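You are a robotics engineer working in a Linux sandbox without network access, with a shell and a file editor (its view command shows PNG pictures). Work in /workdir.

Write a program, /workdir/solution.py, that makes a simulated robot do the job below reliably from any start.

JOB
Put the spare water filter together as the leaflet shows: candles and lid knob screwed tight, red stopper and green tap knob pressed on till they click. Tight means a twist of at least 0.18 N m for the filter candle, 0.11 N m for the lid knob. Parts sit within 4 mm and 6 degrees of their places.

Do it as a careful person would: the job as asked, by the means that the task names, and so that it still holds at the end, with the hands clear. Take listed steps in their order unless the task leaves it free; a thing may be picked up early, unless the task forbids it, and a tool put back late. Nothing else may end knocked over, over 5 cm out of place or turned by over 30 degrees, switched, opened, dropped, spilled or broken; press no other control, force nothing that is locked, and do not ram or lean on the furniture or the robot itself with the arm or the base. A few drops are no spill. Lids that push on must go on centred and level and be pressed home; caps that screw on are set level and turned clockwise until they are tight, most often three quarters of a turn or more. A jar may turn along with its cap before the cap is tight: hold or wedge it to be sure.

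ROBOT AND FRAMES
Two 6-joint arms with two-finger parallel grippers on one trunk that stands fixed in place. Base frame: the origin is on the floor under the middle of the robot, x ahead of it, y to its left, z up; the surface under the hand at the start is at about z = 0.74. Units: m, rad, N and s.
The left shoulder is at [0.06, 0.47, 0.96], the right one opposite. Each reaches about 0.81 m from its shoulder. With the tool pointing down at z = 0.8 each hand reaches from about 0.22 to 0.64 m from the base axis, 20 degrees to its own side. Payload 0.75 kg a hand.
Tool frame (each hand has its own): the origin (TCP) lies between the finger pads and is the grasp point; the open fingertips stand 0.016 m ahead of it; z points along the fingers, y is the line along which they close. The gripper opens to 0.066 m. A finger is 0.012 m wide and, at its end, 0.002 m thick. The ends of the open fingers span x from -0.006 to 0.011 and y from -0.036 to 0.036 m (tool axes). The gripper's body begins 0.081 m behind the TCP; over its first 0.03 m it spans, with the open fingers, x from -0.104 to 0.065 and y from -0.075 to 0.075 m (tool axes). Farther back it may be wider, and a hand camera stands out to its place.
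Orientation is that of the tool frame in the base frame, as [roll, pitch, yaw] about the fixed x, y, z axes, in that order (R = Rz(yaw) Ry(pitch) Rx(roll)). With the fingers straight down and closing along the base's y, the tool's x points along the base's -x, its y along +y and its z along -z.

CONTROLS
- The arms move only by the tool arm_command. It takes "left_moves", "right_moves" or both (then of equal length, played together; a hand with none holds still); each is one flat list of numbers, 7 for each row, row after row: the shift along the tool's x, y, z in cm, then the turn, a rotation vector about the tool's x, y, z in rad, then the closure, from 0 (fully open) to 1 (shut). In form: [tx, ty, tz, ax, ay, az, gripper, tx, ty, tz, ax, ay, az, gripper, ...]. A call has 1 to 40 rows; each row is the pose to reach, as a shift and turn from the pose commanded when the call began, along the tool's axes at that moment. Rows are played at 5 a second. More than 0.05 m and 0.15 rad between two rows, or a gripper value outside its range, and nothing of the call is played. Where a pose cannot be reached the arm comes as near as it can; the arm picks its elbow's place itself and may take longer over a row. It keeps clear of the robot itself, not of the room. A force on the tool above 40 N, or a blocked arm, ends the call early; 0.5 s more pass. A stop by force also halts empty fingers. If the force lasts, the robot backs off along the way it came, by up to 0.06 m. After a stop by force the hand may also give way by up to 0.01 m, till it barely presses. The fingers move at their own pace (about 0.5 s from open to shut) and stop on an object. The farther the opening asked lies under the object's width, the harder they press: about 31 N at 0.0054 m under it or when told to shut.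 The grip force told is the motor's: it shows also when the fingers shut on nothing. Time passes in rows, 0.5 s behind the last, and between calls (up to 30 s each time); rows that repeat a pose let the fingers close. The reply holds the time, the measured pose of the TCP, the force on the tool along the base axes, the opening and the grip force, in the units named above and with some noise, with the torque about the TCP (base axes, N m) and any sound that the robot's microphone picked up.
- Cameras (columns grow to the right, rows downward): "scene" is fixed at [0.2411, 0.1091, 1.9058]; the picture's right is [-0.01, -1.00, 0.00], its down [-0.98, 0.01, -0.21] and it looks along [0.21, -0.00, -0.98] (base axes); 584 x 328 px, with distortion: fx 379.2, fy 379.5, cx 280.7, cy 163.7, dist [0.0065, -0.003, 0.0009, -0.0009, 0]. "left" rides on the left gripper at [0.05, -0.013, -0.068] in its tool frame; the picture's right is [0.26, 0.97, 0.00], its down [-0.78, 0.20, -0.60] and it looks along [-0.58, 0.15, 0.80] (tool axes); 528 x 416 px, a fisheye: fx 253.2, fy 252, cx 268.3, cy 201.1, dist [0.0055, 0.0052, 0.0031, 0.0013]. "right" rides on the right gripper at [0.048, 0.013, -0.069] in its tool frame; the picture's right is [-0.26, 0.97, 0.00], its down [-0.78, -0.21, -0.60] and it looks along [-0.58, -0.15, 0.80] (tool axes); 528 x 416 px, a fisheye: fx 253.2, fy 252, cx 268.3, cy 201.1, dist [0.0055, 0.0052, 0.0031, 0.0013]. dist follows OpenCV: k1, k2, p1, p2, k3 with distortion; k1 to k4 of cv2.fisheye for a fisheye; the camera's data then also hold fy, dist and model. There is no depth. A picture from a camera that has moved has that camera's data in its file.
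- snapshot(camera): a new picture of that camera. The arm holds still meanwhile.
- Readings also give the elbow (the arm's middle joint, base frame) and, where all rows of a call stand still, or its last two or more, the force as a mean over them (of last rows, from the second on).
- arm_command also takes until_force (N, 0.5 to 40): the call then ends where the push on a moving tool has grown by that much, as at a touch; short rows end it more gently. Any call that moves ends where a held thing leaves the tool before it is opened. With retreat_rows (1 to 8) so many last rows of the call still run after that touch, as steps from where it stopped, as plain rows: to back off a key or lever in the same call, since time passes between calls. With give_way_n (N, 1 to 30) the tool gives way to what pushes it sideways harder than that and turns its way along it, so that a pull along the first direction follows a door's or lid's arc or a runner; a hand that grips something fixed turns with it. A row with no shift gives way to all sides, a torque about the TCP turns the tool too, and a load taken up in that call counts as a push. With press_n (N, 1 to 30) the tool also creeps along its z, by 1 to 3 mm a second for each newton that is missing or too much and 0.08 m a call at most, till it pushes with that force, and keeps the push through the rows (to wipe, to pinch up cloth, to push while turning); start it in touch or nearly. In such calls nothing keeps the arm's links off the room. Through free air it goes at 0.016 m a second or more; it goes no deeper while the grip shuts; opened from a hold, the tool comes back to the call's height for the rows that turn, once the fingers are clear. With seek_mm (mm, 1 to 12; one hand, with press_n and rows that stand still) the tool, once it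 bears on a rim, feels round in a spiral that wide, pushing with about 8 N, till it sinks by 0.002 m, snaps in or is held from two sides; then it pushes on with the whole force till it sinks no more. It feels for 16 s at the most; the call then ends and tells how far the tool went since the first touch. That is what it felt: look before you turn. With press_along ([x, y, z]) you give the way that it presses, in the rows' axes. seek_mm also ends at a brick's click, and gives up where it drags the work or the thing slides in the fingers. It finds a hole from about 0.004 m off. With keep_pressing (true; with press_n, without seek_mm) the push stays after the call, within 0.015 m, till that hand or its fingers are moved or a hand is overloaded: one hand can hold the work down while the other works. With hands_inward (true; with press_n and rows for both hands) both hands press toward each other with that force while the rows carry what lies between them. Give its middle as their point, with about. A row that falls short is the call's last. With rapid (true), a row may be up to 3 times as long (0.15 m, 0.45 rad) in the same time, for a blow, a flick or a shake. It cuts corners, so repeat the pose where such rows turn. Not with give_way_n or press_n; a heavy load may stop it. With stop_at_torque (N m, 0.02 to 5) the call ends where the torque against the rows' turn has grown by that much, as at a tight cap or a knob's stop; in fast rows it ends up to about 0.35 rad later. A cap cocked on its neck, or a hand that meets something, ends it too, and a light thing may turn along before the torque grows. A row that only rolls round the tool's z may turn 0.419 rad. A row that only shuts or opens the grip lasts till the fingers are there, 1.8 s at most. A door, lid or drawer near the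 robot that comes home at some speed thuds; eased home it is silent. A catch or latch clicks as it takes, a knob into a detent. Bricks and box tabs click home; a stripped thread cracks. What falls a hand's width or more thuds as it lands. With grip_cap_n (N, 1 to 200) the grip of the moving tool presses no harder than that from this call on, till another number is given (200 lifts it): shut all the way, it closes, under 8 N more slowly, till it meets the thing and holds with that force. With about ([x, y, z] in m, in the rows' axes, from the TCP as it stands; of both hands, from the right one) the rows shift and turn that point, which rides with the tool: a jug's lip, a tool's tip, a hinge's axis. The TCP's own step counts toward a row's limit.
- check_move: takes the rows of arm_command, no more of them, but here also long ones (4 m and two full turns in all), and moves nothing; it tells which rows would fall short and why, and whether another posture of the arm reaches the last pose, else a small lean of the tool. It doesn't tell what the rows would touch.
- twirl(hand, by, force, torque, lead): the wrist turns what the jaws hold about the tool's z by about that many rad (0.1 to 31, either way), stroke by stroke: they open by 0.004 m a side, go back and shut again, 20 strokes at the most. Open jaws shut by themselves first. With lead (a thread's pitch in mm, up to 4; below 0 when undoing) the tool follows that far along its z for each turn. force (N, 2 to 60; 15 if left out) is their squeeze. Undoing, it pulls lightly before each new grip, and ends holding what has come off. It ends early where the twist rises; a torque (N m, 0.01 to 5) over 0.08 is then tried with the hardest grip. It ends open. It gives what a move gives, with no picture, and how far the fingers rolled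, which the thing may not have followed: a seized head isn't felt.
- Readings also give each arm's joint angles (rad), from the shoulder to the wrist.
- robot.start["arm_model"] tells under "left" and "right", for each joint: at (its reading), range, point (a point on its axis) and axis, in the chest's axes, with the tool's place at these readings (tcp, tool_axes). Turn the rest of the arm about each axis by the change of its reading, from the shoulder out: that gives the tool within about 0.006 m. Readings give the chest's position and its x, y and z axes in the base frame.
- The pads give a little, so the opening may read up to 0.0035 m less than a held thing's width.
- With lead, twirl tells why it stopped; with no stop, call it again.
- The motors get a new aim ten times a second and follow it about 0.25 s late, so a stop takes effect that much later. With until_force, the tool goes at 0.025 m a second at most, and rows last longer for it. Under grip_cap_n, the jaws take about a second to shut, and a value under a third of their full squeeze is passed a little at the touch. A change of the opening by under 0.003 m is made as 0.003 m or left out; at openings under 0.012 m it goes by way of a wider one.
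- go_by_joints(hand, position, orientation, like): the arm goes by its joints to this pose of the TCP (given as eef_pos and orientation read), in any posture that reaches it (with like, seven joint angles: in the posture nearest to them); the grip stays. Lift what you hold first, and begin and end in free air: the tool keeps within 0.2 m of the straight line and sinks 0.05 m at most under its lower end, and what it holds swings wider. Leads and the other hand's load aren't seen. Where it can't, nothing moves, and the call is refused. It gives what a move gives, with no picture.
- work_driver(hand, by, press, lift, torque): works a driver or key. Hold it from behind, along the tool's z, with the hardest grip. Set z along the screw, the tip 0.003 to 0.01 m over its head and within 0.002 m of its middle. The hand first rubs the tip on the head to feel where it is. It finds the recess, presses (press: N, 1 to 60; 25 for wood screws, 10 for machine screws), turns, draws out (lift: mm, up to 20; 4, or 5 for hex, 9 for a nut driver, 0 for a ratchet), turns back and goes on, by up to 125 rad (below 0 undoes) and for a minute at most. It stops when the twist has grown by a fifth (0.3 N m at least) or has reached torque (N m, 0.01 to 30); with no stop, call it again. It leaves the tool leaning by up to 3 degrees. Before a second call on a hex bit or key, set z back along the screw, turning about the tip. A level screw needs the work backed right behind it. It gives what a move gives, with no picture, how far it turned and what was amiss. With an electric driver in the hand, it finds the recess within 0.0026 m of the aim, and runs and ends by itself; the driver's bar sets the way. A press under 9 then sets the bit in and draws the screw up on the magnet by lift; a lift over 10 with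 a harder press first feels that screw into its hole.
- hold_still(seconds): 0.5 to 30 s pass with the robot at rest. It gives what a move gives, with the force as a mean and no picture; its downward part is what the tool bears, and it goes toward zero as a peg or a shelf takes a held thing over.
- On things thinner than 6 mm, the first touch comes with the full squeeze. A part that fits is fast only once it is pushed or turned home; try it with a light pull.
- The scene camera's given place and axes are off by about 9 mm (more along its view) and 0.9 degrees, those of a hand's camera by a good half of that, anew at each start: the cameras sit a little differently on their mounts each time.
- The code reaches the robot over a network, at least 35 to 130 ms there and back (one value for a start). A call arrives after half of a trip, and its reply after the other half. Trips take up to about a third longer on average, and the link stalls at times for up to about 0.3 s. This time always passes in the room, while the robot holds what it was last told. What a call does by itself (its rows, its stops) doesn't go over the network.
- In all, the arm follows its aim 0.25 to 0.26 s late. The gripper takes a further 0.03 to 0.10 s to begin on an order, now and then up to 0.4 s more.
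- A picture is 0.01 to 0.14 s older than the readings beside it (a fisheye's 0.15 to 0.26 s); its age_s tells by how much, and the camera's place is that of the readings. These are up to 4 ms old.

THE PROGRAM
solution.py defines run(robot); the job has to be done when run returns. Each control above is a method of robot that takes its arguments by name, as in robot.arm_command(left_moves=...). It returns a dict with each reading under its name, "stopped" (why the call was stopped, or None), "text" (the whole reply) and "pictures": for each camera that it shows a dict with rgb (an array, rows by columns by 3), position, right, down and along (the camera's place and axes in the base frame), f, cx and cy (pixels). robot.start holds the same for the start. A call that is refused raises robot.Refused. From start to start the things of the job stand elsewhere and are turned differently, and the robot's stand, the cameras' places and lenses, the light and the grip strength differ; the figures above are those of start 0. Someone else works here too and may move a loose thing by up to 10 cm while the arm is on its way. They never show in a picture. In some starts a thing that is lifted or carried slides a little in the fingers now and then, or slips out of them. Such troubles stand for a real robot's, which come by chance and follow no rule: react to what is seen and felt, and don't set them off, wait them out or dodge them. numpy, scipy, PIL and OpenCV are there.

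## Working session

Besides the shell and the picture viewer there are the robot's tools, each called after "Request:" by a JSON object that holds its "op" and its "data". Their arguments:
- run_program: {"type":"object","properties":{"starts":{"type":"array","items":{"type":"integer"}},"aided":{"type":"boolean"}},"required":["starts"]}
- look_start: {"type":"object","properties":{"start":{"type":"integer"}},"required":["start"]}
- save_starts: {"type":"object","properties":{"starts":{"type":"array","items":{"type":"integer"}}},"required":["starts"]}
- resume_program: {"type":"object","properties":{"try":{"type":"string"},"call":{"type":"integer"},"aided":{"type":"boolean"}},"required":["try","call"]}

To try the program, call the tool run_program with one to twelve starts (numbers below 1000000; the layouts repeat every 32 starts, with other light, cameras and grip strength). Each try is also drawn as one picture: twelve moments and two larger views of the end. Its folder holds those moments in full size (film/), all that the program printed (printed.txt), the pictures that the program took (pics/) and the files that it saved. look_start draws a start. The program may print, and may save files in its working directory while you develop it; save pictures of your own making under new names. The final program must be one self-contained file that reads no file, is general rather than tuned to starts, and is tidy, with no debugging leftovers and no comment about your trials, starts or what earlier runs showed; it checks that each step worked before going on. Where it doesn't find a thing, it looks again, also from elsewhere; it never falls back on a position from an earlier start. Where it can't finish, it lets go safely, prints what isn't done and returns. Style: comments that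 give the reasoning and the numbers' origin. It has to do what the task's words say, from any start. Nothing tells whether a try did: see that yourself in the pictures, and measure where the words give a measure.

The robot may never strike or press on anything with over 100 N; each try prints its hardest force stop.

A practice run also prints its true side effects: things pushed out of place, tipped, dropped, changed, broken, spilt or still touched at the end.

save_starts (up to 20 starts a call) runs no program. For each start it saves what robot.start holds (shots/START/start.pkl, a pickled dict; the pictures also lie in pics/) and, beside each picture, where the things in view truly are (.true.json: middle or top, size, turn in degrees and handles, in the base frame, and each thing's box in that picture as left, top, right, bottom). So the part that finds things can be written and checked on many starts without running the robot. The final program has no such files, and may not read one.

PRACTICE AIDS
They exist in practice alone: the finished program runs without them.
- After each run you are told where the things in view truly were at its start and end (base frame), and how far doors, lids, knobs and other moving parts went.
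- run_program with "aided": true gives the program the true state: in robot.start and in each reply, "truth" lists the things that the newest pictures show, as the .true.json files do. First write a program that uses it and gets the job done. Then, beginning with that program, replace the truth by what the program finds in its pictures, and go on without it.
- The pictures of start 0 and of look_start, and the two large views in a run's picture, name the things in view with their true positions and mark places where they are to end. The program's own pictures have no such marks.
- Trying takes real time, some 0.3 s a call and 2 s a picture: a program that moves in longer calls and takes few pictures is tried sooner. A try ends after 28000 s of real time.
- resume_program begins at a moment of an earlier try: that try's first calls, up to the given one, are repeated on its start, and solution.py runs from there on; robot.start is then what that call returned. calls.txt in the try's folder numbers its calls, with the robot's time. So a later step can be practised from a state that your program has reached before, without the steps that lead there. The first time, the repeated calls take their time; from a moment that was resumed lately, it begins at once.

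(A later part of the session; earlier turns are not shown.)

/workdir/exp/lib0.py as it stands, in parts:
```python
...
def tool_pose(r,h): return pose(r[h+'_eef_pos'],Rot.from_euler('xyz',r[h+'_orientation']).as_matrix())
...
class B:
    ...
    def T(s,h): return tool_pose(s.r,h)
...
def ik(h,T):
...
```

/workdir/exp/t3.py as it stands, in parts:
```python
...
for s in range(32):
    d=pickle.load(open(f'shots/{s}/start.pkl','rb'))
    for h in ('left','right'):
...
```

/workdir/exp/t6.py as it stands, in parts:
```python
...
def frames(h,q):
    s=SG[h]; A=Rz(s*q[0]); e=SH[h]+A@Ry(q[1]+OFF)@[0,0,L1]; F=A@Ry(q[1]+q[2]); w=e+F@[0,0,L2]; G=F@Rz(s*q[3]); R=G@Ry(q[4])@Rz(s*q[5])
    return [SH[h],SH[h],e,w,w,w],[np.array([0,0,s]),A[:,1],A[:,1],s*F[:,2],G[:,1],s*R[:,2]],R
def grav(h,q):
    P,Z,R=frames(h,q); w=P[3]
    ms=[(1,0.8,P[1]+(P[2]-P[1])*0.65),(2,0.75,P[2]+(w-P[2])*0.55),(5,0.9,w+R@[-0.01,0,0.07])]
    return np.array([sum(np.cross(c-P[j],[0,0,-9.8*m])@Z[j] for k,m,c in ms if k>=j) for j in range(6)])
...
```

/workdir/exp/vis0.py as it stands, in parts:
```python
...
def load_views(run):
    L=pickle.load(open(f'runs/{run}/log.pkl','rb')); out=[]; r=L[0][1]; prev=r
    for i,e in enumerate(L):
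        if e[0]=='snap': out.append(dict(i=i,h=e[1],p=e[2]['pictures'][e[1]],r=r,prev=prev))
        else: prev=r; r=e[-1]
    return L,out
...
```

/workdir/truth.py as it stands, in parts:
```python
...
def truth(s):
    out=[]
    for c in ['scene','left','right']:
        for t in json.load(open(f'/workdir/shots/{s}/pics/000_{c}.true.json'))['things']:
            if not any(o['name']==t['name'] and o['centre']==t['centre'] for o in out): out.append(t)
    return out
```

```bash
cd /workdir; cat exp/t6.py exp/t8.py exp/e4.py; cat truth.py mont.py crops.py; python3 -c "
from truth import truth
import json
for t in truth(0): print(t)
"
```

```text
exec(open('exp/lib0.py').read()); exec(open('exp/vis0.py').read())
_,groups=pickle.load(open('exp/finger.pkl','rb'))
views,things,_=pickle.load(open('exp/ba.pkl','rb'))
def frames(h,q):
    s=SG[h]; A=Rz(s*q[0]); e=SH[h]+A@Ry(q[1]+OFF)@[0,0,L1]; F=A@Ry(q[1]+q[2]); w=e+F@[0,0,L2]; G=F@Rz(s*q[3]); R=G@Ry(q[4])@Rz(s*q[5])
    return [SH[h],SH[h],e,w,w,w],[np.array([0,0,s]),A[:,1],A[:,1],s*F[:,2],G[:,1],s*R[:,2]],R
def grav(h,q):
    P,Z,R=frames(h,q); w=P[3]
    ms=[(1,0.8,P[1]+(P[2]-P[1])*0.65),(2,0.75,P[2]+(w-P[2])*0.55),(5,0.9,w+R@[-0.01,0,0.07])]
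    return np.array([sum(np.cross(c-P[j],[0,0,-9.8*m])@Z[j] for k,m,c in ms if k>=j) for j in range(6)])
def model(h,q,x,terms,v):
    dq=x[:6].copy(); k=12; tau=v['tau']; ex={}
    for t in terms:
        if t=='flex': dq+=x[k:k+6]*tau
        if t=='play': dq+=x[k:k+6]*v['dir']
        if t=='gplay': dq+=x[k:k+6]*np.tanh(tau/0.03)
        if t=='scale': dq+=x[k:k+6]*q
        if t=='base': ex['base']=x[k:k+6]
        if t=='link': ex['link']=x[k:k+6]
        k+=6
    T=fk(h,q+dq)
    if 'base' in ex: T=pose(SH[h],np.eye(3))@delta(ex['base'])@pose(-SH[h],np.eye(3))@T
    if 'link' in ex:
        P,Z,R=frames(h,q); l=ex['link']; T[:3,3]+=l[0]*(P[2]-P[1])/L1+l[1]*(P[3]-P[2])/L2+l[2]*R[:,2]+l[3]*Z[1]
    return T
for s in (8,4,27):
  for h in ('left','right'):
    X0,X=groups[s,h]; vs=[v for v in views if v['s']==s and v['h']==h and v['res']<0.5 and v['n']>100]
    for v in vs:
        v['q']=ik(h,v['C0']@inv(pose([0.0479,0.0127*SG[h],-0.07],X0[:3,:3]))); v['tau']=grav(h,v['q']); v['dir']=np.clip((q6(v['r'],h)-q6(v['prev'],h))/0.02,-1,1)
        S=np.linalg.inv(v['H']/4+np.eye(6))+np.diag([.0005]*3+[.0015]*3)**2; v['W']=np.linalg.cholesky(np.linalg.inv(S)).T
    print(s,h,len(vs))
    for terms in ([],['flex'],['flex','play'],['flex','gplay'],['flex','scale'],['flex','base'],['flex','link']):
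        pr=np.r_[[0.04]*6,[0.001]*3+[0.005]*3,[0.01]*6*len(terms)]
        err=lambda x,v: undelta(inv(v['C'])@model(h,v['q'],x,terms,v)@X@delta(x[6:12]))
        f=lambda x: np.r_[np.hstack([v['W']@err(x,v) for v in vs]),x/pr]
        r=least_squares(f,np.zeros(len(pr)),x_scale=0.01); E=np.array([err(r.x,v) for v in vs]); x=r.x
        print('  ',terms,round(2*r.cost),'mm',(np.sqrt((E[:,:3]**2).sum(1).mean())*1000).round(2),'deg',np.degrees(np.sqrt((E[:,3:]**2).sum(1).mean())).round(2),*((np.degrees(x[:6]).round(1),(x[6:12]*1000).round(1)) if len(terms)==1 else ()),(x[-6:]*1000).round(1) if terms else '')
src=open('exp/t6.py').read(); exec(src[:src.index("for s in (8,4,27)")])
for s,h in ((8,'right'),(27,'right'),(4,'right'),(8,'left'),(4,'left'),(27,'left')):
    X0,X=groups[s,h]; vs=[v for v in views if v['s']==s and v['h']==h and v['res']<0.5 and v['n']>100]
    for v in vs:
        v['q']=ik(h,v['C0']@inv(pose([0.0479,0.0127*SG[h],-0.07],X0[:3,:3]))); v['tau']=grav(h,v['q']); v['dir']=np.clip((q6(v['r'],h)-q6(v['prev'],h))/0.02,-1,1)
        S=np.linalg.inv(v['H']/4+np.eye(6))+np.diag([.0005]*3+[.0015]*3)**2; v['W']=np.linalg.cholesky(np.linalg.inv(S)).T
    for terms in (['base'],['flex','base'],):
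        pr=np.r_[[0.04]*6,[0.001]*3+[0.005]*3,[0.02]*6*len(terms)]
        err=lambda x,v: undelta(inv(v['C'])@model(h,v['q'],x,terms,v)@X@delta(x[6:12]))
        f=lambda x: np.r_[np.hstack([v['W']@err(x,v) for v in vs]),x/pr]
        r=least_squares(f,np.zeros(len(pr)),x_scale=0.01,loss='cauchy'); E=np.array([err(r.x,v) for v in vs]); x=r.x
        print(s,h,terms,round(2*r.cost),'mm',(np.median(np.sqrt((E[:,:3]**2).sum(1)))*1000).round(2),'deg',np.degrees(np.median(np.sqrt((E[:,3:]**2).sum(1)))).round(2),np.degrees(x[:6]).round(1),(x[6:]*1000).round(1))
        if len(terms)==2:
            for v,e in zip(vs,E): print('    ',v['i'],v['n'],round(v['res'],2),(e*1000).round(1),np.round(np.linalg.norm(v['W']@e),1),v['tau'].round(2),v['q'].round(2)) if np.linalg.norm(v['W']@e)>1.8 else 0
def run(robot):
    b=B(robot); h='right'
    x=np.array([0.3,0.,0.3,-1.5,2.1,-0.1,8.5,0.8,1.5,-2.2,-0.2,1.5]); Bs=pose(SH[h],np.eye(3))@pose(x[6:9]/1000,rv(x[9:]/1000))@pose(-SH[h],np.eye(3)); o=np.radians(x[:6])
    rd=lambda T: fk(h,ik(h,np.linalg.inv(Bs)@T)-o)
    b.move('left',pose([0.3,0.5,1.05],down(0)))
    T=pose([0.40,-0.15,0.92],down(0.7)); b.move(h,T)
    def err(r,T): 
        M=tool_pose(r,h); return f"t{r['time']:.1f} {((M-T)[:3,3]*1000).round(1)} q{((ik(h,M)-ik(h,T))*1000).round(1)} F{r[h+'_wrist_force']}"
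    print(err(b.r,T))
    for s in (0.5,0.5,1,2,5): print('hold',err(robot.hold_still(seconds=s),T))
    for ax in range(3):
        for d in (1,2,3,4,3,2,1,0,-1,-2):
            U=T.copy(); U[ax,3]+=d*0.001; b.move(h,U); print(ax,d,err(b.r,T))
        b.move(h,T)
    c=np.array([0.535,-0.123,0.86]); az=np.arctan2(*(c-SH[h])[1::-1]); p=c-0.075*np.array([np.cos(az),np.sin(az),0])
    R=down(az-np.pi/2)
    tr=lambda: [(t['centre'],t['yaw'],t['tilt']) for t in b.r['truth'] if t['name']=='filter crock']
    b.move(h,rd(pose(p+[0,0,0.05],R)),g=0.5); b.move(h,rd(pose(p-[0,0,0.025],R)),step=0.015); print(b.r[h+'_wrist_force'],tr())
    b.move(h,b.cmd[h],g=1,hold=4); print(b.r[h+'_grip_width'],b.r[h+'_finger_force'],b.r[h+'_wrist_force'],tr()); b.snap(h)
    for dz in (0.01,0.02,0.04,0.06):
        b.move(h,rd(pose(p+[0,0,dz-0.025],R)),step=0.01,hold=2); print(dz,b.r[h+'_grip_width'],b.r[h+'_wrist_force'],b.r[h+'_torque'],tr(),err(b.r,b.cmd[h]))
    b.snap(h); b.snap('scene')
    b.move(h,rd(pose(p+[-0.03,0.02,-0.023],R)),step=0.01,hold=2); print(tr())
    b.move(h,rd(pose(p+[-0.06,0.04,-0.023],R)),step=0.01,hold=2); print(tr(),b.r[h+'_wrist_force'])
    b.move(h,b.cmd[h],g=0.5,hold=3); b.move(h,rd(pose(p+[-0.06,0.04,0.08],R))); print(tr())
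    b.save()
import json,glob
def truth(s):
    out=[]
    for c in ['scene','left','right']:
        for t in json.load(open(f'/workdir/shots/{s}/pics/000_{c}.true.json'))['things']:
            if not any(o['name']==t['name'] and o['centre']==t['centre'] for o in out): out.append(t)
    return out
import sys
from PIL import Image, ImageDraw
def mont(files,out,cols=3,scale=1.0,rot=180,crop=None):
    ims=[]
    for f in files:
        im=Image.open(f).convert('RGB')
        if crop: im=im.crop(crop)
        if rot and 'scene' not in f: im=im.rotate(rot)
        im=im.resize((int(im.width*scale),int(im.height*scale)),Image.BICUBIC)
        ImageDraw.Draw(im).text((3,3),f.split('/')[-1],fill=(255,255,0))
        ims.append(im)
    w=max(i.width for i in ims);h=max(i.height for i in ims)
    W=Image.new('RGB',(w*min(cols,len(ims)),h*((len(ims)+cols-1)//cols)))
    for k,im in enumerate(ims): W.paste(im,(w*(k%cols),h*(k//cols)))
    W.save(out)
if __name__=='__main__':
    import argparse
    a=argparse.ArgumentParser(); a.add_argument('f',nargs='+'); a.add_argument('-o',default='v/a.png'); a.add_argument('-c',type=int,default=3); a.add_argument('-s',type=float,default=1); a.add_argument('-r',type=int,default=180); a.add_argument('-x',type=int,nargs=4)
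    a=a.parse_args(); mont(a.f,a.o,a.c,a.s,a.r,a.x)
from PIL import Image
import numpy as np
def c(f,x,y,r=50,g=1.0,S=400):
    im=Image.open(f).convert('RGB').rotate(180).crop((x-r,y-r,x+r,y+r))
    if g!=1: im=Image.fromarray((255*(np.asarray(im)/255.)**g).astype(np.uint8))
    return im.resize((S,S),Image.BICUBIC)
def sheet(L,cols=4,out='v/a.png'):
    S=L[0].width
    W=Image.new('RGB',(S*cols,S*((len(L)+cols-1)//cols)))
    for k,i in enumerate(L): W.paste(i,(S*(k%cols),S*(k//cols)))
    W.save(out)
{'name': 'filter crock', 'centre': [0.597, 0.117, 0.8], 'size': [0.156, 0.208, 0.12], 'yaw': -90.0, 'tilt': 0, 'foot_top_z': [0.74, 0.86], 'box': [253, 83, 307, 160]}
{'name': 'mineral cartridge', 'centre': [0.413, 0.462, 0.778], 'size': [0.044, 0.044, 0.076], 'yaw': 112.0, 'tilt': 0, 'foot_top_z': [0.74, 0.816], 'box': [153, 177, 176, 196]}
{'name': 'filter collar', 'centre': [0.632, 0.316, 0.75], 'size': [0.162, 0.162, 0.02], 'yaw': -88.0, 'tilt': 0, 'foot_top_z': [0.74, 0.76], 'box': [191, 93, 243, 141]}
{'name': 'upper chamber', 'centre': [0.69, -0.237, 0.787], 'size': [0.152, 0.152, 0.095], 'yaw': -61.0, 'tilt': 0, 'foot_top_z': [0.74, 0.835], 'box': [368, 65, 425, 122]}
{'name': 'filter lid', 'centre': [0.421, 0.325, 0.762], 'size': [0.154, 0.154, 0.044], 'yaw': -175.0, 'tilt': 0, 'foot_top_z': [0.74, 0.784], 'box': [200, 161, 238, 211]}
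{'name': 'candle seal', 'centre': [0.508, -0.194, 0.745], 'size': [0.036, 0.036, 0.01], 'yaw': 174.0, 'tilt': 0, 'foot_top_z': [0.74, 0.75], 'box': [375, 149, 388, 161]}
{'name': 'candle seal', 'centre': [0.376, 0.101, 0.745], 'size': [0.036, 0.036, 0.01], 'yaw': 76.0, 'tilt': 0, 'foot_top_z': [0.74, 0.75], 'box': [281, 193, 292, 206]}
{'name': 'tap knob', 'centre': [0.345, -0.156, 0.75], 'size': [0.024, 0.024, 0.02], 'yaw': 84.0, 'tilt': 0, 'foot_top_z': [0.74, 0.76], 'box': [368, 206, 378, 212]}
{'name': 'blanking stopper', 'centre': [0.491, -0.162, 0.749], 'size': [0.022, 0.022, 0.041], 'yaw': 126.0, 'tilt': 97, 'foot_top_z': [0.733, 0.765], 'box': [371, 160, 378, 167]}
{'name': 'lid knob', 'centre': [0.629, 0.495, 0.751], 'size': [0.032, 0.032, 0.022], 'yaw': -26.0, 'tilt': 0, 'foot_top_z': [0.74, 0.762], 'box': [155, 114, 167, 126]}
{'name': 'filter candle', 'centre': [0.424, -0.395, 0.757], 'size': [0.036, 0.036, 0.082], 'yaw': -135.0, 'tilt': 92, 'foot_top_z': [0.732, 0.782], 'box': [439, 170, 464, 192]}
{'name': 'filter candle', 'centre': [0.391, -0.034, 0.757], 'size': [0.036, 0.036, 0.082], 'yaw': 24.0, 'tilt': 91, 'foot_top_z': [0.735, 0.779], 'box': [318, 185, 344, 202]}
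{'name': 'candle holder', 'centre': [0.42, -0.235, 0.748], 'size': [0.18, 0.056, 0.016], 'yaw': -90.0, 'tilt': 0, 'foot_top_z': [0.74, 0.756], 'box': [387, 174, 429, 193]}
```

View /workdir/start0/pics/000_scene.png

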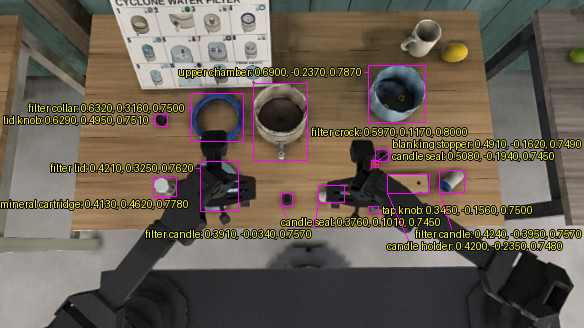

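```bash
cd /workdir; ls runs; ls runs/005_start8 runs/005_start8/pics | head -80; ls v
```

```text
003_start3
004_start8
005_start8
006_start27
006_start4
006_start8
007_start8
runs/005_start8:
calls.txt
film
film.png
log.pkl
pics
printed.txt
solution.py

runs/005_start8/pics:
000_left.json
000_left.png
000_right.json
000_right.png
000_scene.json
000_scene.png
004_left.json
004_left.png
007_left.json
007_left.png
012_left.json
012_left.png
016_left.json
016_left.png
021_left.json
021_left.png
026_left.json
026_left.png
032_right.json
032_right.png
037_right.json
037_right.png
039_right.json
039_right.png
044_right.json
044_right.png
049_right.json
049_right.png
051_right.json
051_right.png
056_right.json
056_right.png
061_right.json
061_right.png
066_right.json
066_right.png
068_right.json
068_right.png
073_right.json
073_right.png
078_right.json
078_right.png
082_right.json
082_right.png
085_right.json
085_right.png
a.png
b.png
scenes0.png
scenes16.png
scenes24.png
scenes8.png
```

```bash
cd /workdir; python3 mont.py runs/005_start8/pics/0{04,07,12,16,21,26}_left.png runs/005_start8/pics/0{32,37,39}_right.png -o v/a.png -c 3; python3 mont.py runs/005_start8/pics/0{44,49,51,56,61,66,68,73,78,82,85}_right.png -o v/b.png -c 4 -s 0.9
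```

```text
(no output)
```

View /workdir/v/a.png

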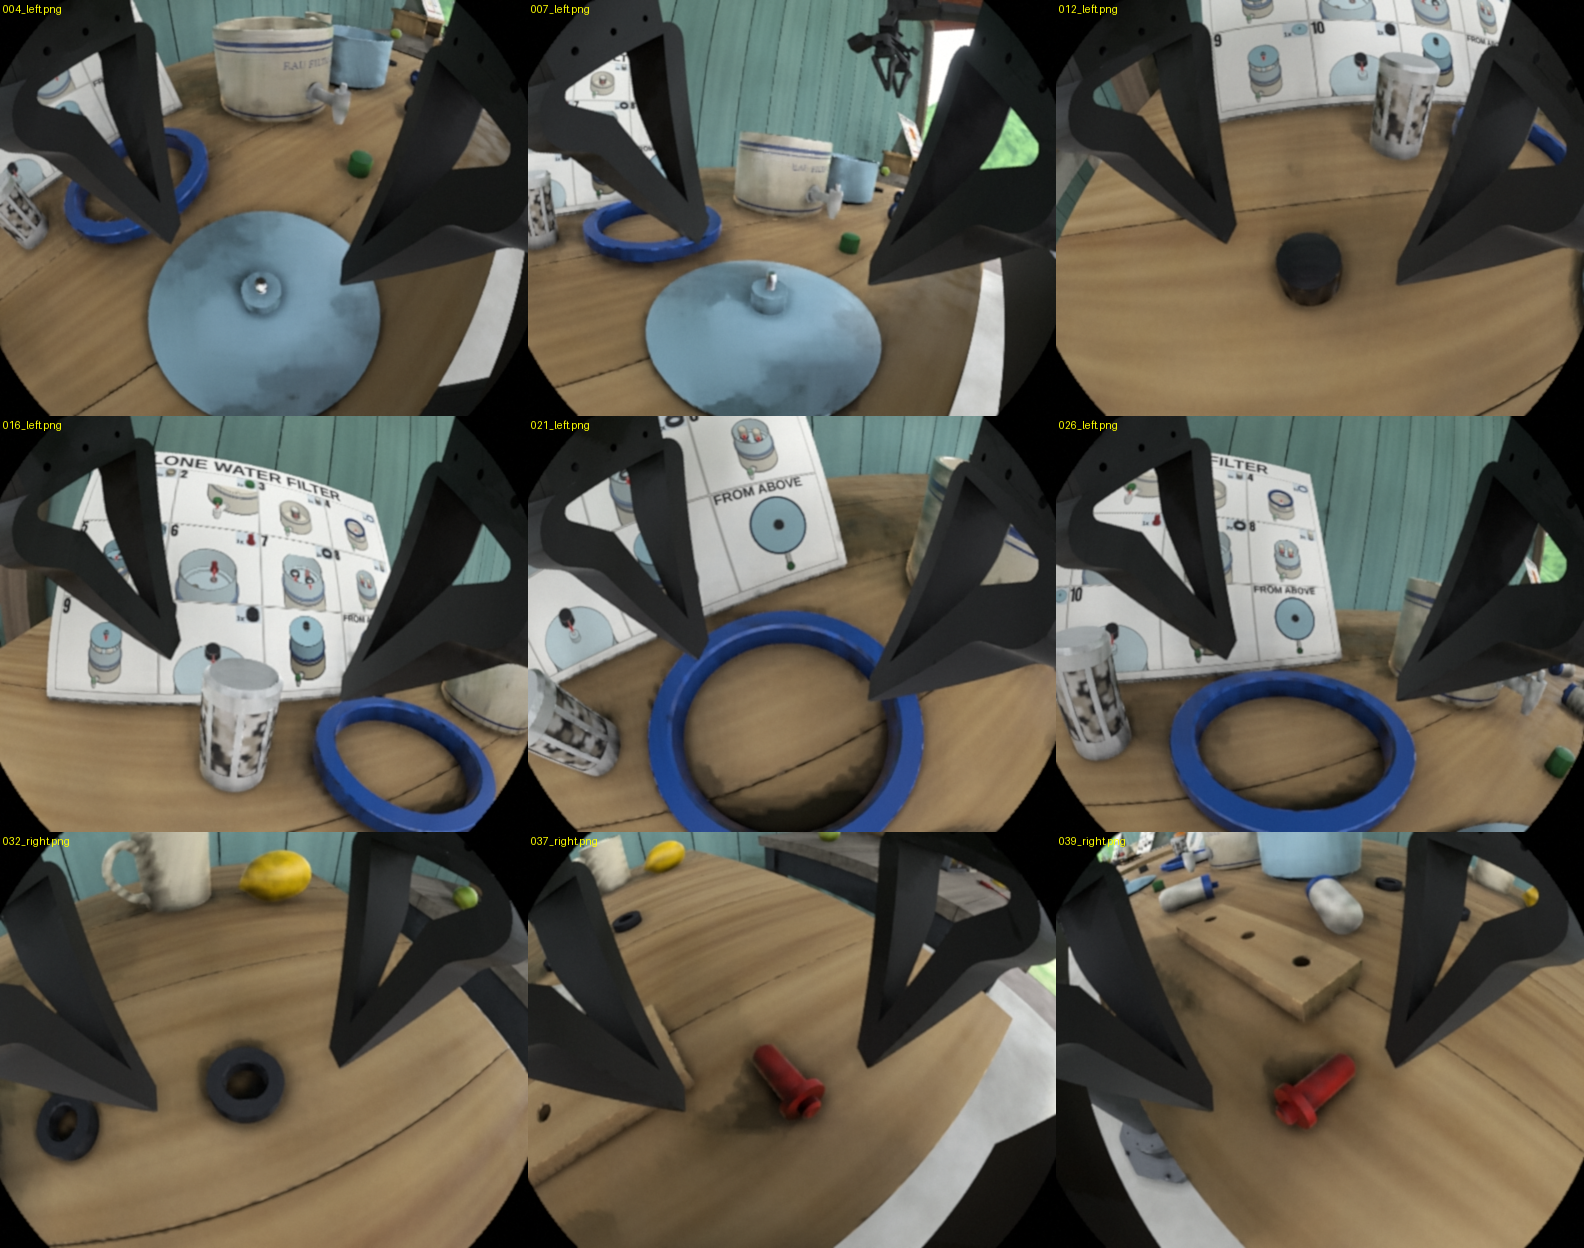

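View /workdir/v/b.png

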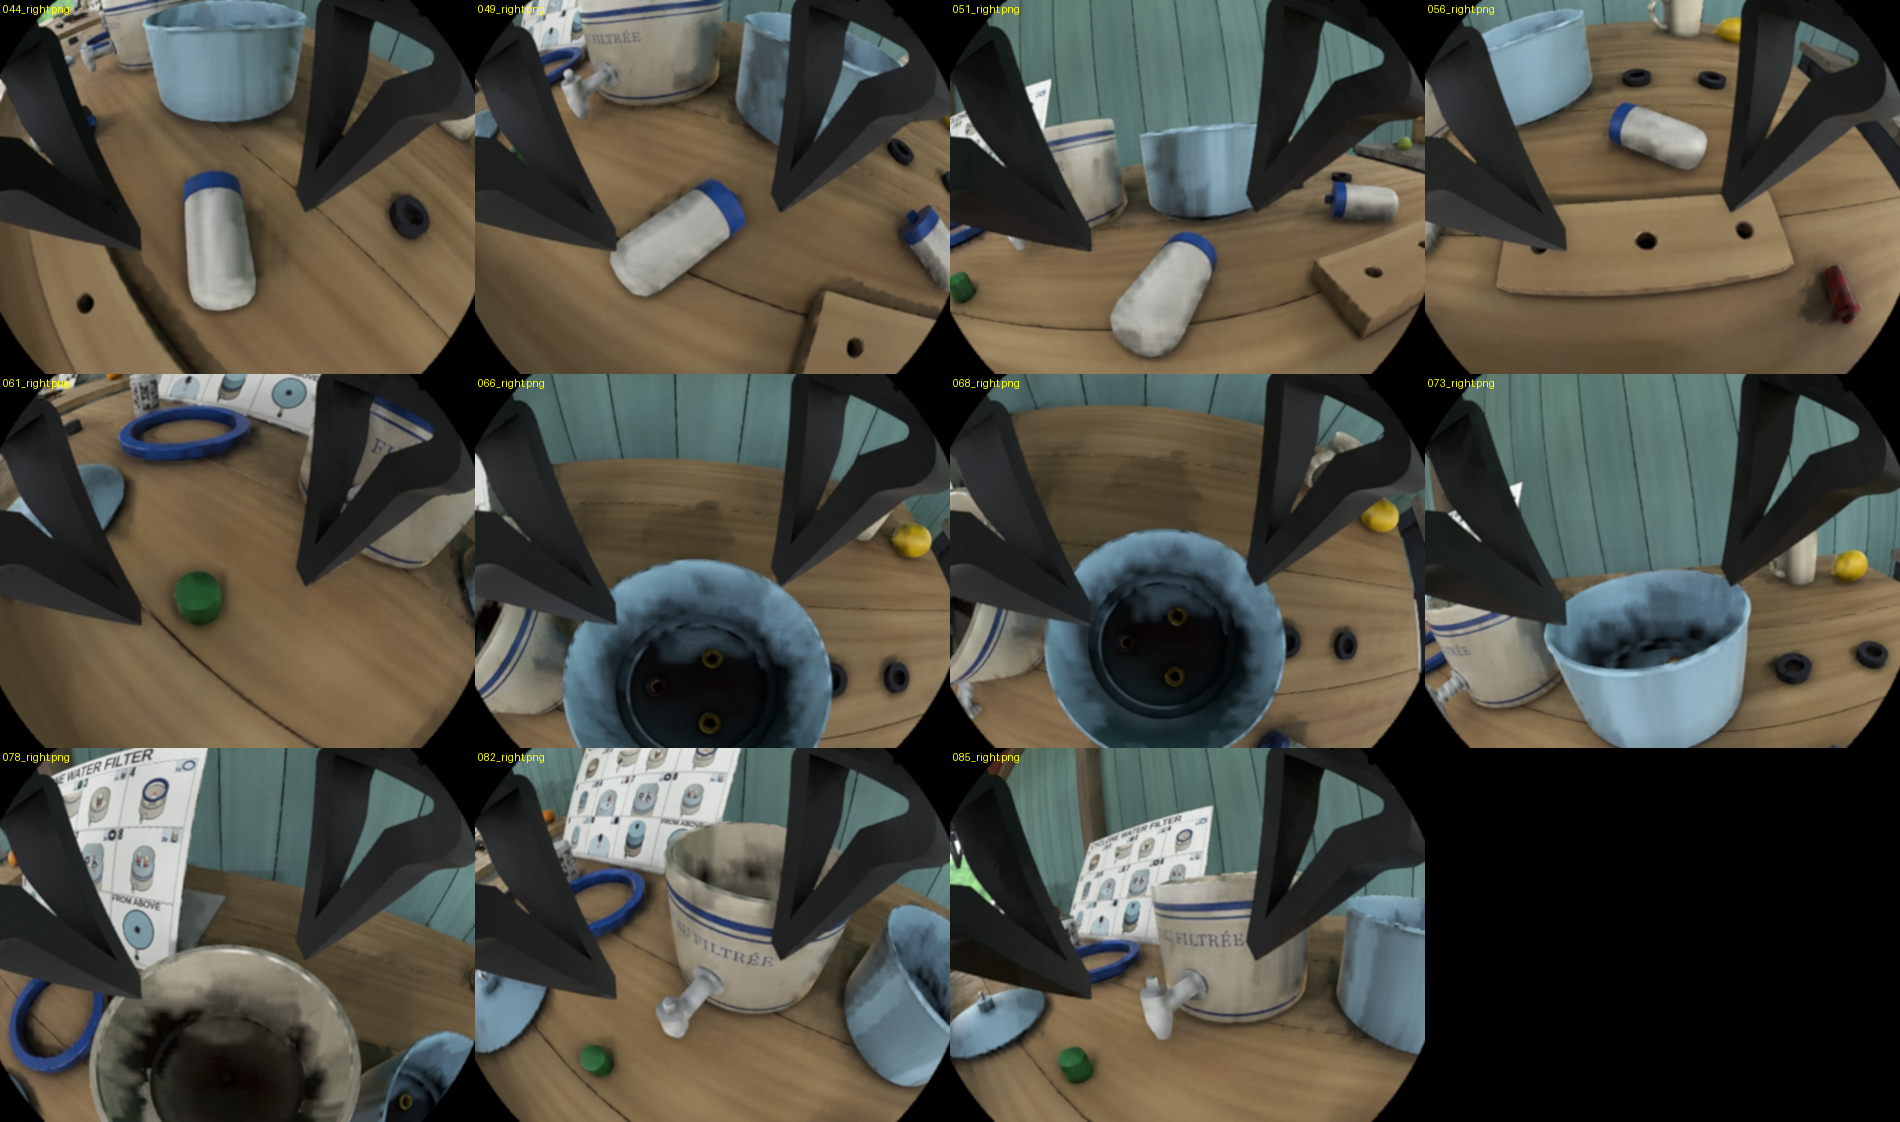

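```bash
cd /workdir; cat > lay.py <<'E'
import numpy as np, cv2, pickle
from truth import truth
S=330
def px(p): return (int((0.62-p[1])*S),int((0.9-p[0])*S))
def draw(th,lab):
    im=np.full((int(0.74*S),int(1.3*S),3),235,np.uint8)
    for y in (0.47,-0.47): cv2.circle(im,px((0.06,y)),int(0.5*S),(200,200,200),1)
    col={'filter crock':(90,150,190),'upper chamber':(230,180,120),'filter lid':(230,200,160),'filter collar':(200,60,30),'mineral cartridge':(140,140,140),'candle seal':(0,0,0),'tap knob':(0,160,0),'lid knob':(90,0,90),'blanking stopper':(0,0,230),'filter candle':(255,120,120),'candle holder':(60,110,160)}
    for t in th:
        n=t['name']; c=np.array(t['centre'][:2]); y=np.radians(t['yaw']); ex=np.array([np.cos(y),np.sin(y)]); ey=np.array([-ex[1],ex[0]]); k=col.get(n,(0,200,200))
        if n=='filter crock': c=c+0.026*ey; cv2.line(im,px(c),px(c-0.125*ey),k,5)
        if n=='candle holder': cv2.fillPoly(im,[np.array([px(c+a*0.09*ex+b*0.028*ey) for a,b in((1,1),(1,-1),(-1,-1),(-1,1))])],k)
        else: cv2.circle(im,px(c),int((t['size'][0]/2 if n!='filter candle' else 0.03)*S),k,-1 if n!='filter collar' else 3)
    cv2.putText(im,lab,(4,16),0,0.55,(0,0,0),1); cv2.rectangle(im,(0,0),im.shape[1::-1],(0,0,0),1)
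    return im
if __name__=='__main__':
    ims=[draw(truth(s),str(s)) for s in range(32)]
    cv2.imwrite('v/a.png',np.vstack([np.hstack(ims[i:i+4]) for i in range(0,32,4)]))
    for s in (0,5,9,17,30):
        r=pickle.load(open(f'shots/{s}/start.pkl','rb')); print(r['chest position'],r['chest axes'])
    print(r.keys()); print(r['arm_model']['right'])
E
python3 lay.py; python3 -c "
import pickle
L=pickle.load(open('runs/007_start8/log.pkl','rb'))
r=L[3][-1]; print(r.keys()); print(r['text'][:1500])"
```

```text
[-0.0001, -0.0, 0.9601] [[1.0, 0.0, 0.0], [0.0, 1.0, 0.0], [0.0, 0.0, 1.0]]
[-0.0001, 0.0, 0.9602] [[1.0, 0.0, 0.0], [0.0, 1.0, 0.0], [0.0, 0.0, 1.0]]
[0.0, 0.0, 0.9601] [[1.0, 0.0, 0.0], [0.0, 1.0, 0.0], [0.0, 0.0, 1.0]]
[0.0, -0.0001, 0.9601] [[1.0, 0.0, 0.0], [0.0, 1.0, 0.0], [0.0, 0.0, 1.0]]
[-0.0001, -0.0001, 0.96] [[1.0, 0.0004, 0.0], [-0.0004, 1.0, 0.0], [0.0, 0.0, 1.0]]
dict_keys(['stopped', 'text', 'time', 'left_eef_pos', 'left_orientation', 'left_wrist_force', 'left_torque', 'left_grip_width', 'left_finger_force', 'left_joint angles', 'left_elbow', 'right_eef_pos', 'right_orientation', 'right_wrist_force', 'right_torque', 'right_grip_width', 'right_finger_force', 'right_joint angles', 'right_elbow', 'chest position', 'chest axes', 'pictures', 'arm_model'])
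{'at': [0.71436, 0.14905, 0.0, 1.49837, 0.0007, 1.50884, 0.70983], 'range': [[-3.05433, 3.05433], [-1.81514, 1.22173], [0.0, 0.0], [0.03491, 3.10669], [-3.05433, 3.05433], [-1.8326, 2.19911], [-3.05433, 3.05433]], 'point': [[0.06, -0.47, -0.048], [0.06, -0.47, 0.0], [0.06, -0.47, 0.0], [0.1382, -0.4022, 0.2878], [0.2888, -0.2716, 0.2725], [0.3641, -0.2062, 0.2648], [0.3629, -0.2072, 0.1601]], 'axis': [[0.0, 0.0, 1.0], [-0.6552, 0.7555, 0.0], [0.0, 0.0, 0.0], [-0.6552, 0.7555, 0.0], [0.7533, 0.6533, -0.0766], [-0.6551, 0.7555, 0.0006], [-0.0116, -0.0092, -0.9999]], 'slides': [False, False, False, False, False, False, False], 'tcp': [0.3619, -0.2081, 0.0651], 'tool_axes': [[-0.9999, -0.0036, 0.0108], [-0.0037, 1.0, -0.0092], [-0.0108, -0.0092, -0.9999]]}
dict_keys(['stopped', 'text', 'time', 'left_eef_pos', 'left_orientation', 'left_wrist_force', 'left_torque', 'left_grip_width', 'left_finger_force', 'left_joint angles', 'left_elbow', 'right_eef_pos', 'right_orientation', 'right_wrist_force', 'right_torque', 'right_grip_width', 'right_finger_force', 'right_joint angles', 'right_elbow', "right joints allow a turn about the tool's z of", 'chest position', 'chest axes', 'truth', 'pictures'])
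time: 17.7
left_eef_pos: [0.2994, 0.5005, 1.0456]
left_orientation: [-3.124, -0.004, 3.14]
left_wrist_force: [1.1, 0.1, 0.1]
left_torque: [0.03, 0.01, 0.02]
left_grip_width: 0.066
left_finger_force: 0.0
left_joint angles: [-0.141, -0.384, 0.0, 2.005, 0.017, 1.527, -0.143]
left_elbow: [0.0031, 0.4619, 1.2599]
right_eef_pos: [0.4, -0.1511, 0.9212]
right_orientation: [-3.133, 0.0, -2.442]
right_wrist_force: [-3.8, -2.5, -0.4]
right_torque: [0.05, -0.1, 0.03]
right_grip_width: 0.066
right_finger_force: 0.0
right_joint angles: [0.757, 0.431, 0.0, 1.433, -0.009, 1.279, 0.059]
right_elbow: [0.1901, -0.3469, 1.2081]
right joints allow a turn about the tool's z of: [2.967, -2.967]
chest position: [0.0, 0.0, 0.96]
chest axes: [[1.0, 0.0, 0.0], [0.0, 1.0, 0.0], [0.0, 0.0, 1.0]]
```

View /workdir/v/a.png

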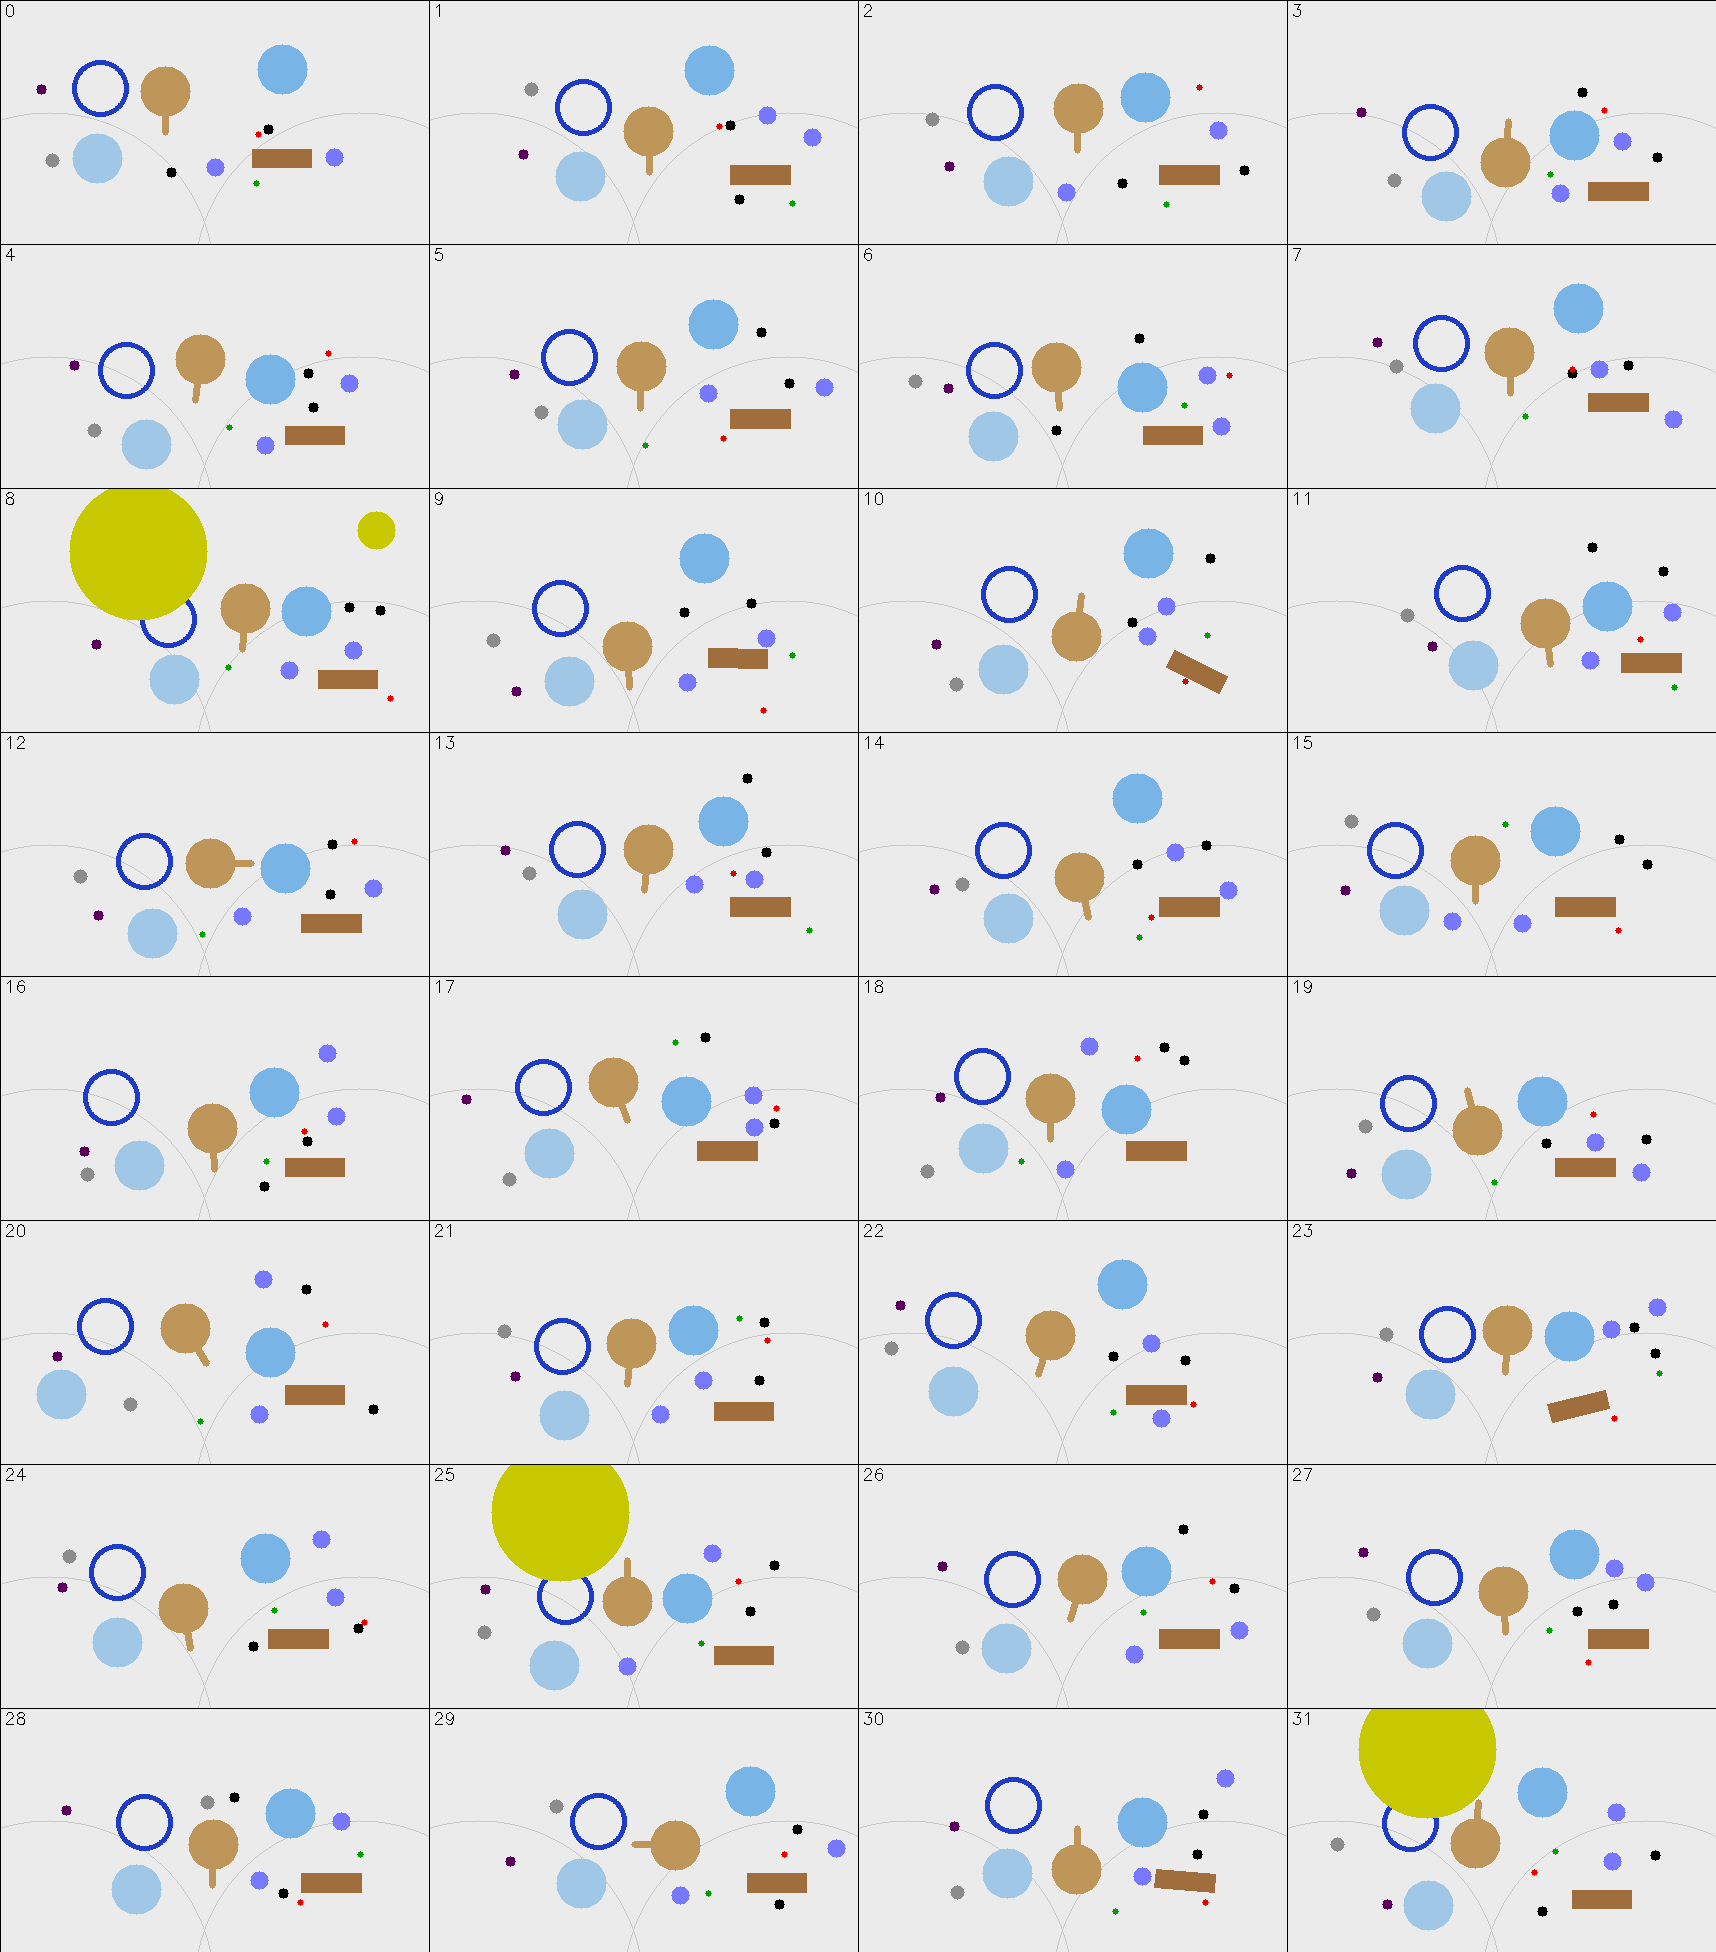

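```bash
cd /workdir; cat > exp/t10.py <<'E'
src=open('exp/t6.py').read(); exec(open('exp/lib0.py').read()); exec(src[src.index("def frames"):src.index("def model")])
for run in ('007_start8','006_start8','006_start4','006_start27'):
  L=pickle.load(open(f'runs/{run}/log.pkl','rb'))
  for h in ('right','left'):
    A=[];Bq=[];D=[];G=[];prev=None
    for e in L:
        if e[0] in('move','joints') and e[1]==h and not e[3]['stopped']:
            r=e[3]; T=tool_pose(r,h); q=ik(h,T); qc=ik(h,e[2])
            if q is None or qc is None: continue
            P,Z,R=frames(h,q); tau=np.array([np.cross(Z[j],T[:3,3]-P[j])@r[h+'_wrist_force']+Z[j]@r[h+'_torque'] for j in range(6)])
            A.append(tau);Bq.append(qc-q);D.append(np.sign(q-prev)*(abs(q-prev)>0.02) if prev is not None else q*0);G.append(grav(h,q)); prev=q
    if len(A)<5: continue
    A,Bq,D,G=map(np.array,(A,Bq,D,G)); print(run,h,len(A))
    for j in range(6):
        M=np.c_[Bq[:,j],G[:,j],np.ones(len(A))]; x=np.linalg.lstsq(M,-A[:,j],rcond=None)[0]; k=D[:,j]!=0
        M2=np.c_[D[k,j],G[k,j],np.ones(k.sum())]; y=np.linalg.lstsq(M2,Bq[k,j],rcond=None)[0]
        print('  ',j,'K,grav,c',x.round(2),'res',np.std(M@x+A[:,j]).round(3),'| band,sag/g,c',(y*1000).round(1),'res',(np.std(M2@y-Bq[k,j])*1000).round(1), 'G',G[:,j].mean().round(2))
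E
python3 exp/t10.py
```

```text
007_start8 right 45
   0 K,grav,c [64.9   0.    0.02] res 0.249 | band,sag/g,c [10.5  0.   7.3] res 11.7 G 0.0
   1 K,grav,c [113.9    0.52  -3.69] res 1.266 | band,sag/g,c [  -4.1   69.4 -576.1] res 5.5 G 7.8
   2 K,grav,c [133.08  -0.03  -0.19] res 0.503 | band,sag/g,c [  12.3   42.5 -151.1] res 1.5 G 3.73
   3 K,grav,c [47.76  4.03 -0.45] res 0.127 | band,sag/g,c [2.3 0.2 2.3] res 0.0 G 0.02
   4 K,grav,c [26.36 -4.08  0.21] res 0.437 | band,sag/g,c [ 7.3 69.  -6.3] res 6.8 G 0.07
   5 K,grav,c [  6.44 -10.83   0.02] res 0.026 | band,sag/g,c [    14.3 -10895.8     14.3] res 9.2 G -0.0
006_start8 right 57
   0 K,grav,c [-12.35   0.    -0.06] res 0.257 | band,sag/g,c [ 0.2  0.  -1.6] res 2.2 G 0.0
   1 K,grav,c [-7.48 -0.05  0.21] res 0.251 | band,sag/g,c [ 9.2 -3.2 15.6] res 7.2 G 6.38
   2 K,grav,c [69.1   1.61 -6.37] res 0.764 | band,sag/g,c [  4.5 -32.  123.2] res 8.7 G 3.77
   3 K,grav,c [ 7.38 -0.03 -0.04] res 0.108 | band,sag/g,c [ 1.3 34.6  3.5] res 2.7 G 0.03
   4 K,grav,c [-10.99   0.58  -0.13] res 0.595 | band,sag/g,c [ 1.3 -2.3 -1.5] res 5.7 G -0.02
   5 K,grav,c [ 1.27 -0.33  0.  ] res 0.02 | band,sag/g,c [ 3.7 34.6 -3.2] res 2.7 G -0.01
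006_start8 left 48
   0 K,grav,c [-16.42   0.     0.  ] res 0.318 | band,sag/g,c [-0.4  0.   2.1] res 2.9 G 0.0
   1 K,grav,c [-5.25  0.01 -0.2 ] res 0.296 | band,sag/g,c [11.4 -4.3 29.4] res 8.0 G 7.55
   2 K,grav,c [94.8   0.83 -2.96] res 0.673 | band,sag/g,c [  3.1   3.6 -16.7] res 8.8 G 3.85
   3 K,grav,c [ 2.43 -0.29  0.01] res 0.136 | band,sag/g,c [ 3.4 23.9 -2.2] res 4.8 G 0.05
   4 K,grav,c [-78.08   1.18   0.01] res 0.688 | band,sag/g,c [ 1.5  8.5 -0.5] res 5.2 G 0.03
   5 K,grav,c [ 1.78 -0.23 -0.  ] res 0.02 | band,sag/g,c [ 1.4 74.8  3.1] res 3.5 G -0.0
006_start4 right 57
   0 K,grav,c [9.   0.   0.01] res 0.328 | band,sag/g,c [-1.1  0.   0. ] res 3.2 G 0.0
   1 K,grav,c [-14.07  -0.01  -0.17] res 0.304 | band,sag/g,c [ 8.8 -0.6  4.7] res 8.6 G 7.38
   2 K,grav,c [81.6   0.18 -0.77] res 0.754 | band,sag/g,c [  5.7  11.5 -47.9] res 8.9 G 3.81
   3 K,grav,c [ 1.07 -0.34  0.01] res 0.125 | band,sag/g,c [ 2.4 27.  -3. ] res 4.5 G 0.01
   4 K,grav,c [-54.98   1.11  -0.25] res 0.706 | band,sag/g,c [ 2.5 -9.8  1.7] res 4.7 G 0.04
   5 K,grav,c [ 0.81 -0.15 -0.  ] res 0.022 | band,sag/g,c [  2.1 146.6  -2.4] res 4.5 G 0.01
006_start4 left 48
   0 K,grav,c [5.26 0.   0.01] res 0.229 | band,sag/g,c [0.9 0.  1.2] res 2.4 G 0.0
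   1 K,grav,c [-5.19 -0.06  0.23] res 0.331 | band,sag/g,c [10.2 -3.3 16.7] res 4.8 G 6.24
   2 K,grav,c [ 37.59   2.91 -11.08] res 0.848 | band,sag/g,c [  1.4 -23.8  91.1] res 11.1 G 3.8
   3 K,grav,c [ 4.28 -0.11 -0.  ] res 0.117 | band,sag/g,c [ 3.  13.7 -1.9] res 4.7 G -0.05
   4 K,grav,c [9.57 1.85 0.09] res 0.628 | band,sag/g,c [-1.8 11.7 -0.9] res 6.7 G -0.01
   5 K,grav,c [ 1.2  0.1 -0. ] res 0.019 | band,sag/g,c [ 2.9 94.1  2. ] res 3.1 G 0.01
006_start27 right 57
   0 K,grav,c [-3.5   0.    0.03] res 0.241 | band,sag/g,c [0.2 0.  1.3] res 3.2 G 0.0
   1 K,grav,c [-11.07  -0.07   0.3 ] res 0.317 | band,sag/g,c [10.5 -3.4 17.4] res 7.5 G 6.77
   2 K,grav,c [63.71  1.48 -6.02] res 0.855 | band,sag/g,c [  3.1 -32.  125.1] res 9.3 G 3.86
   3 K,grav,c [-2.23 -0.08  0.03] res 0.115 | band,sag/g,c [ 2.4 14.6 -3.8] res 4.2 G 0.01
   4 K,grav,c [-36.81   0.97  -0.25] res 0.608 | band,sag/g,c [ 1.1  3.2 -2.6] res 6.3 G 0.07
   5 K,grav,c [ 1.32 -0.06 -0.  ] res 0.021 | band,sag/g,c [  2.7 -25.6   1. ] res 3.3 G 0.01
006_start27 left 48
   0 K,grav,c [7.12 0.   0.02] res 0.317 | band,sag/g,c [-0.3  0.   3.1] res 4.9 G 0.0
   1 K,grav,c [-8.74 -0.04  0.06] res 0.316 | band,sag/g,c [10.2 -2.5 15.6] res 5.6 G 6.61
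   2 K,grav,c [76.56  1.62 -5.91] res 0.699 | band,sag/g,c [  2.3 -14.9  52.3] res 10.7 G 3.83
   3 K,grav,c [ 4.07 -0.05  0.01] res 0.147 | band,sag/g,c [ 2.3 14.9 -3. ] res 5.8 G -0.14
   4 K,grav,c [-63.22   1.72  -0.06] res 0.57 | band,sag/g,c [ 1.9 -4.3 -0.2] res 6.0 G 0.04
   5 K,grav,c [ 0.7   0.18 -0.01] res 0.023 | band,sag/g,c [ 3.  30.5  2.5] res 4.8 G 0.02
```

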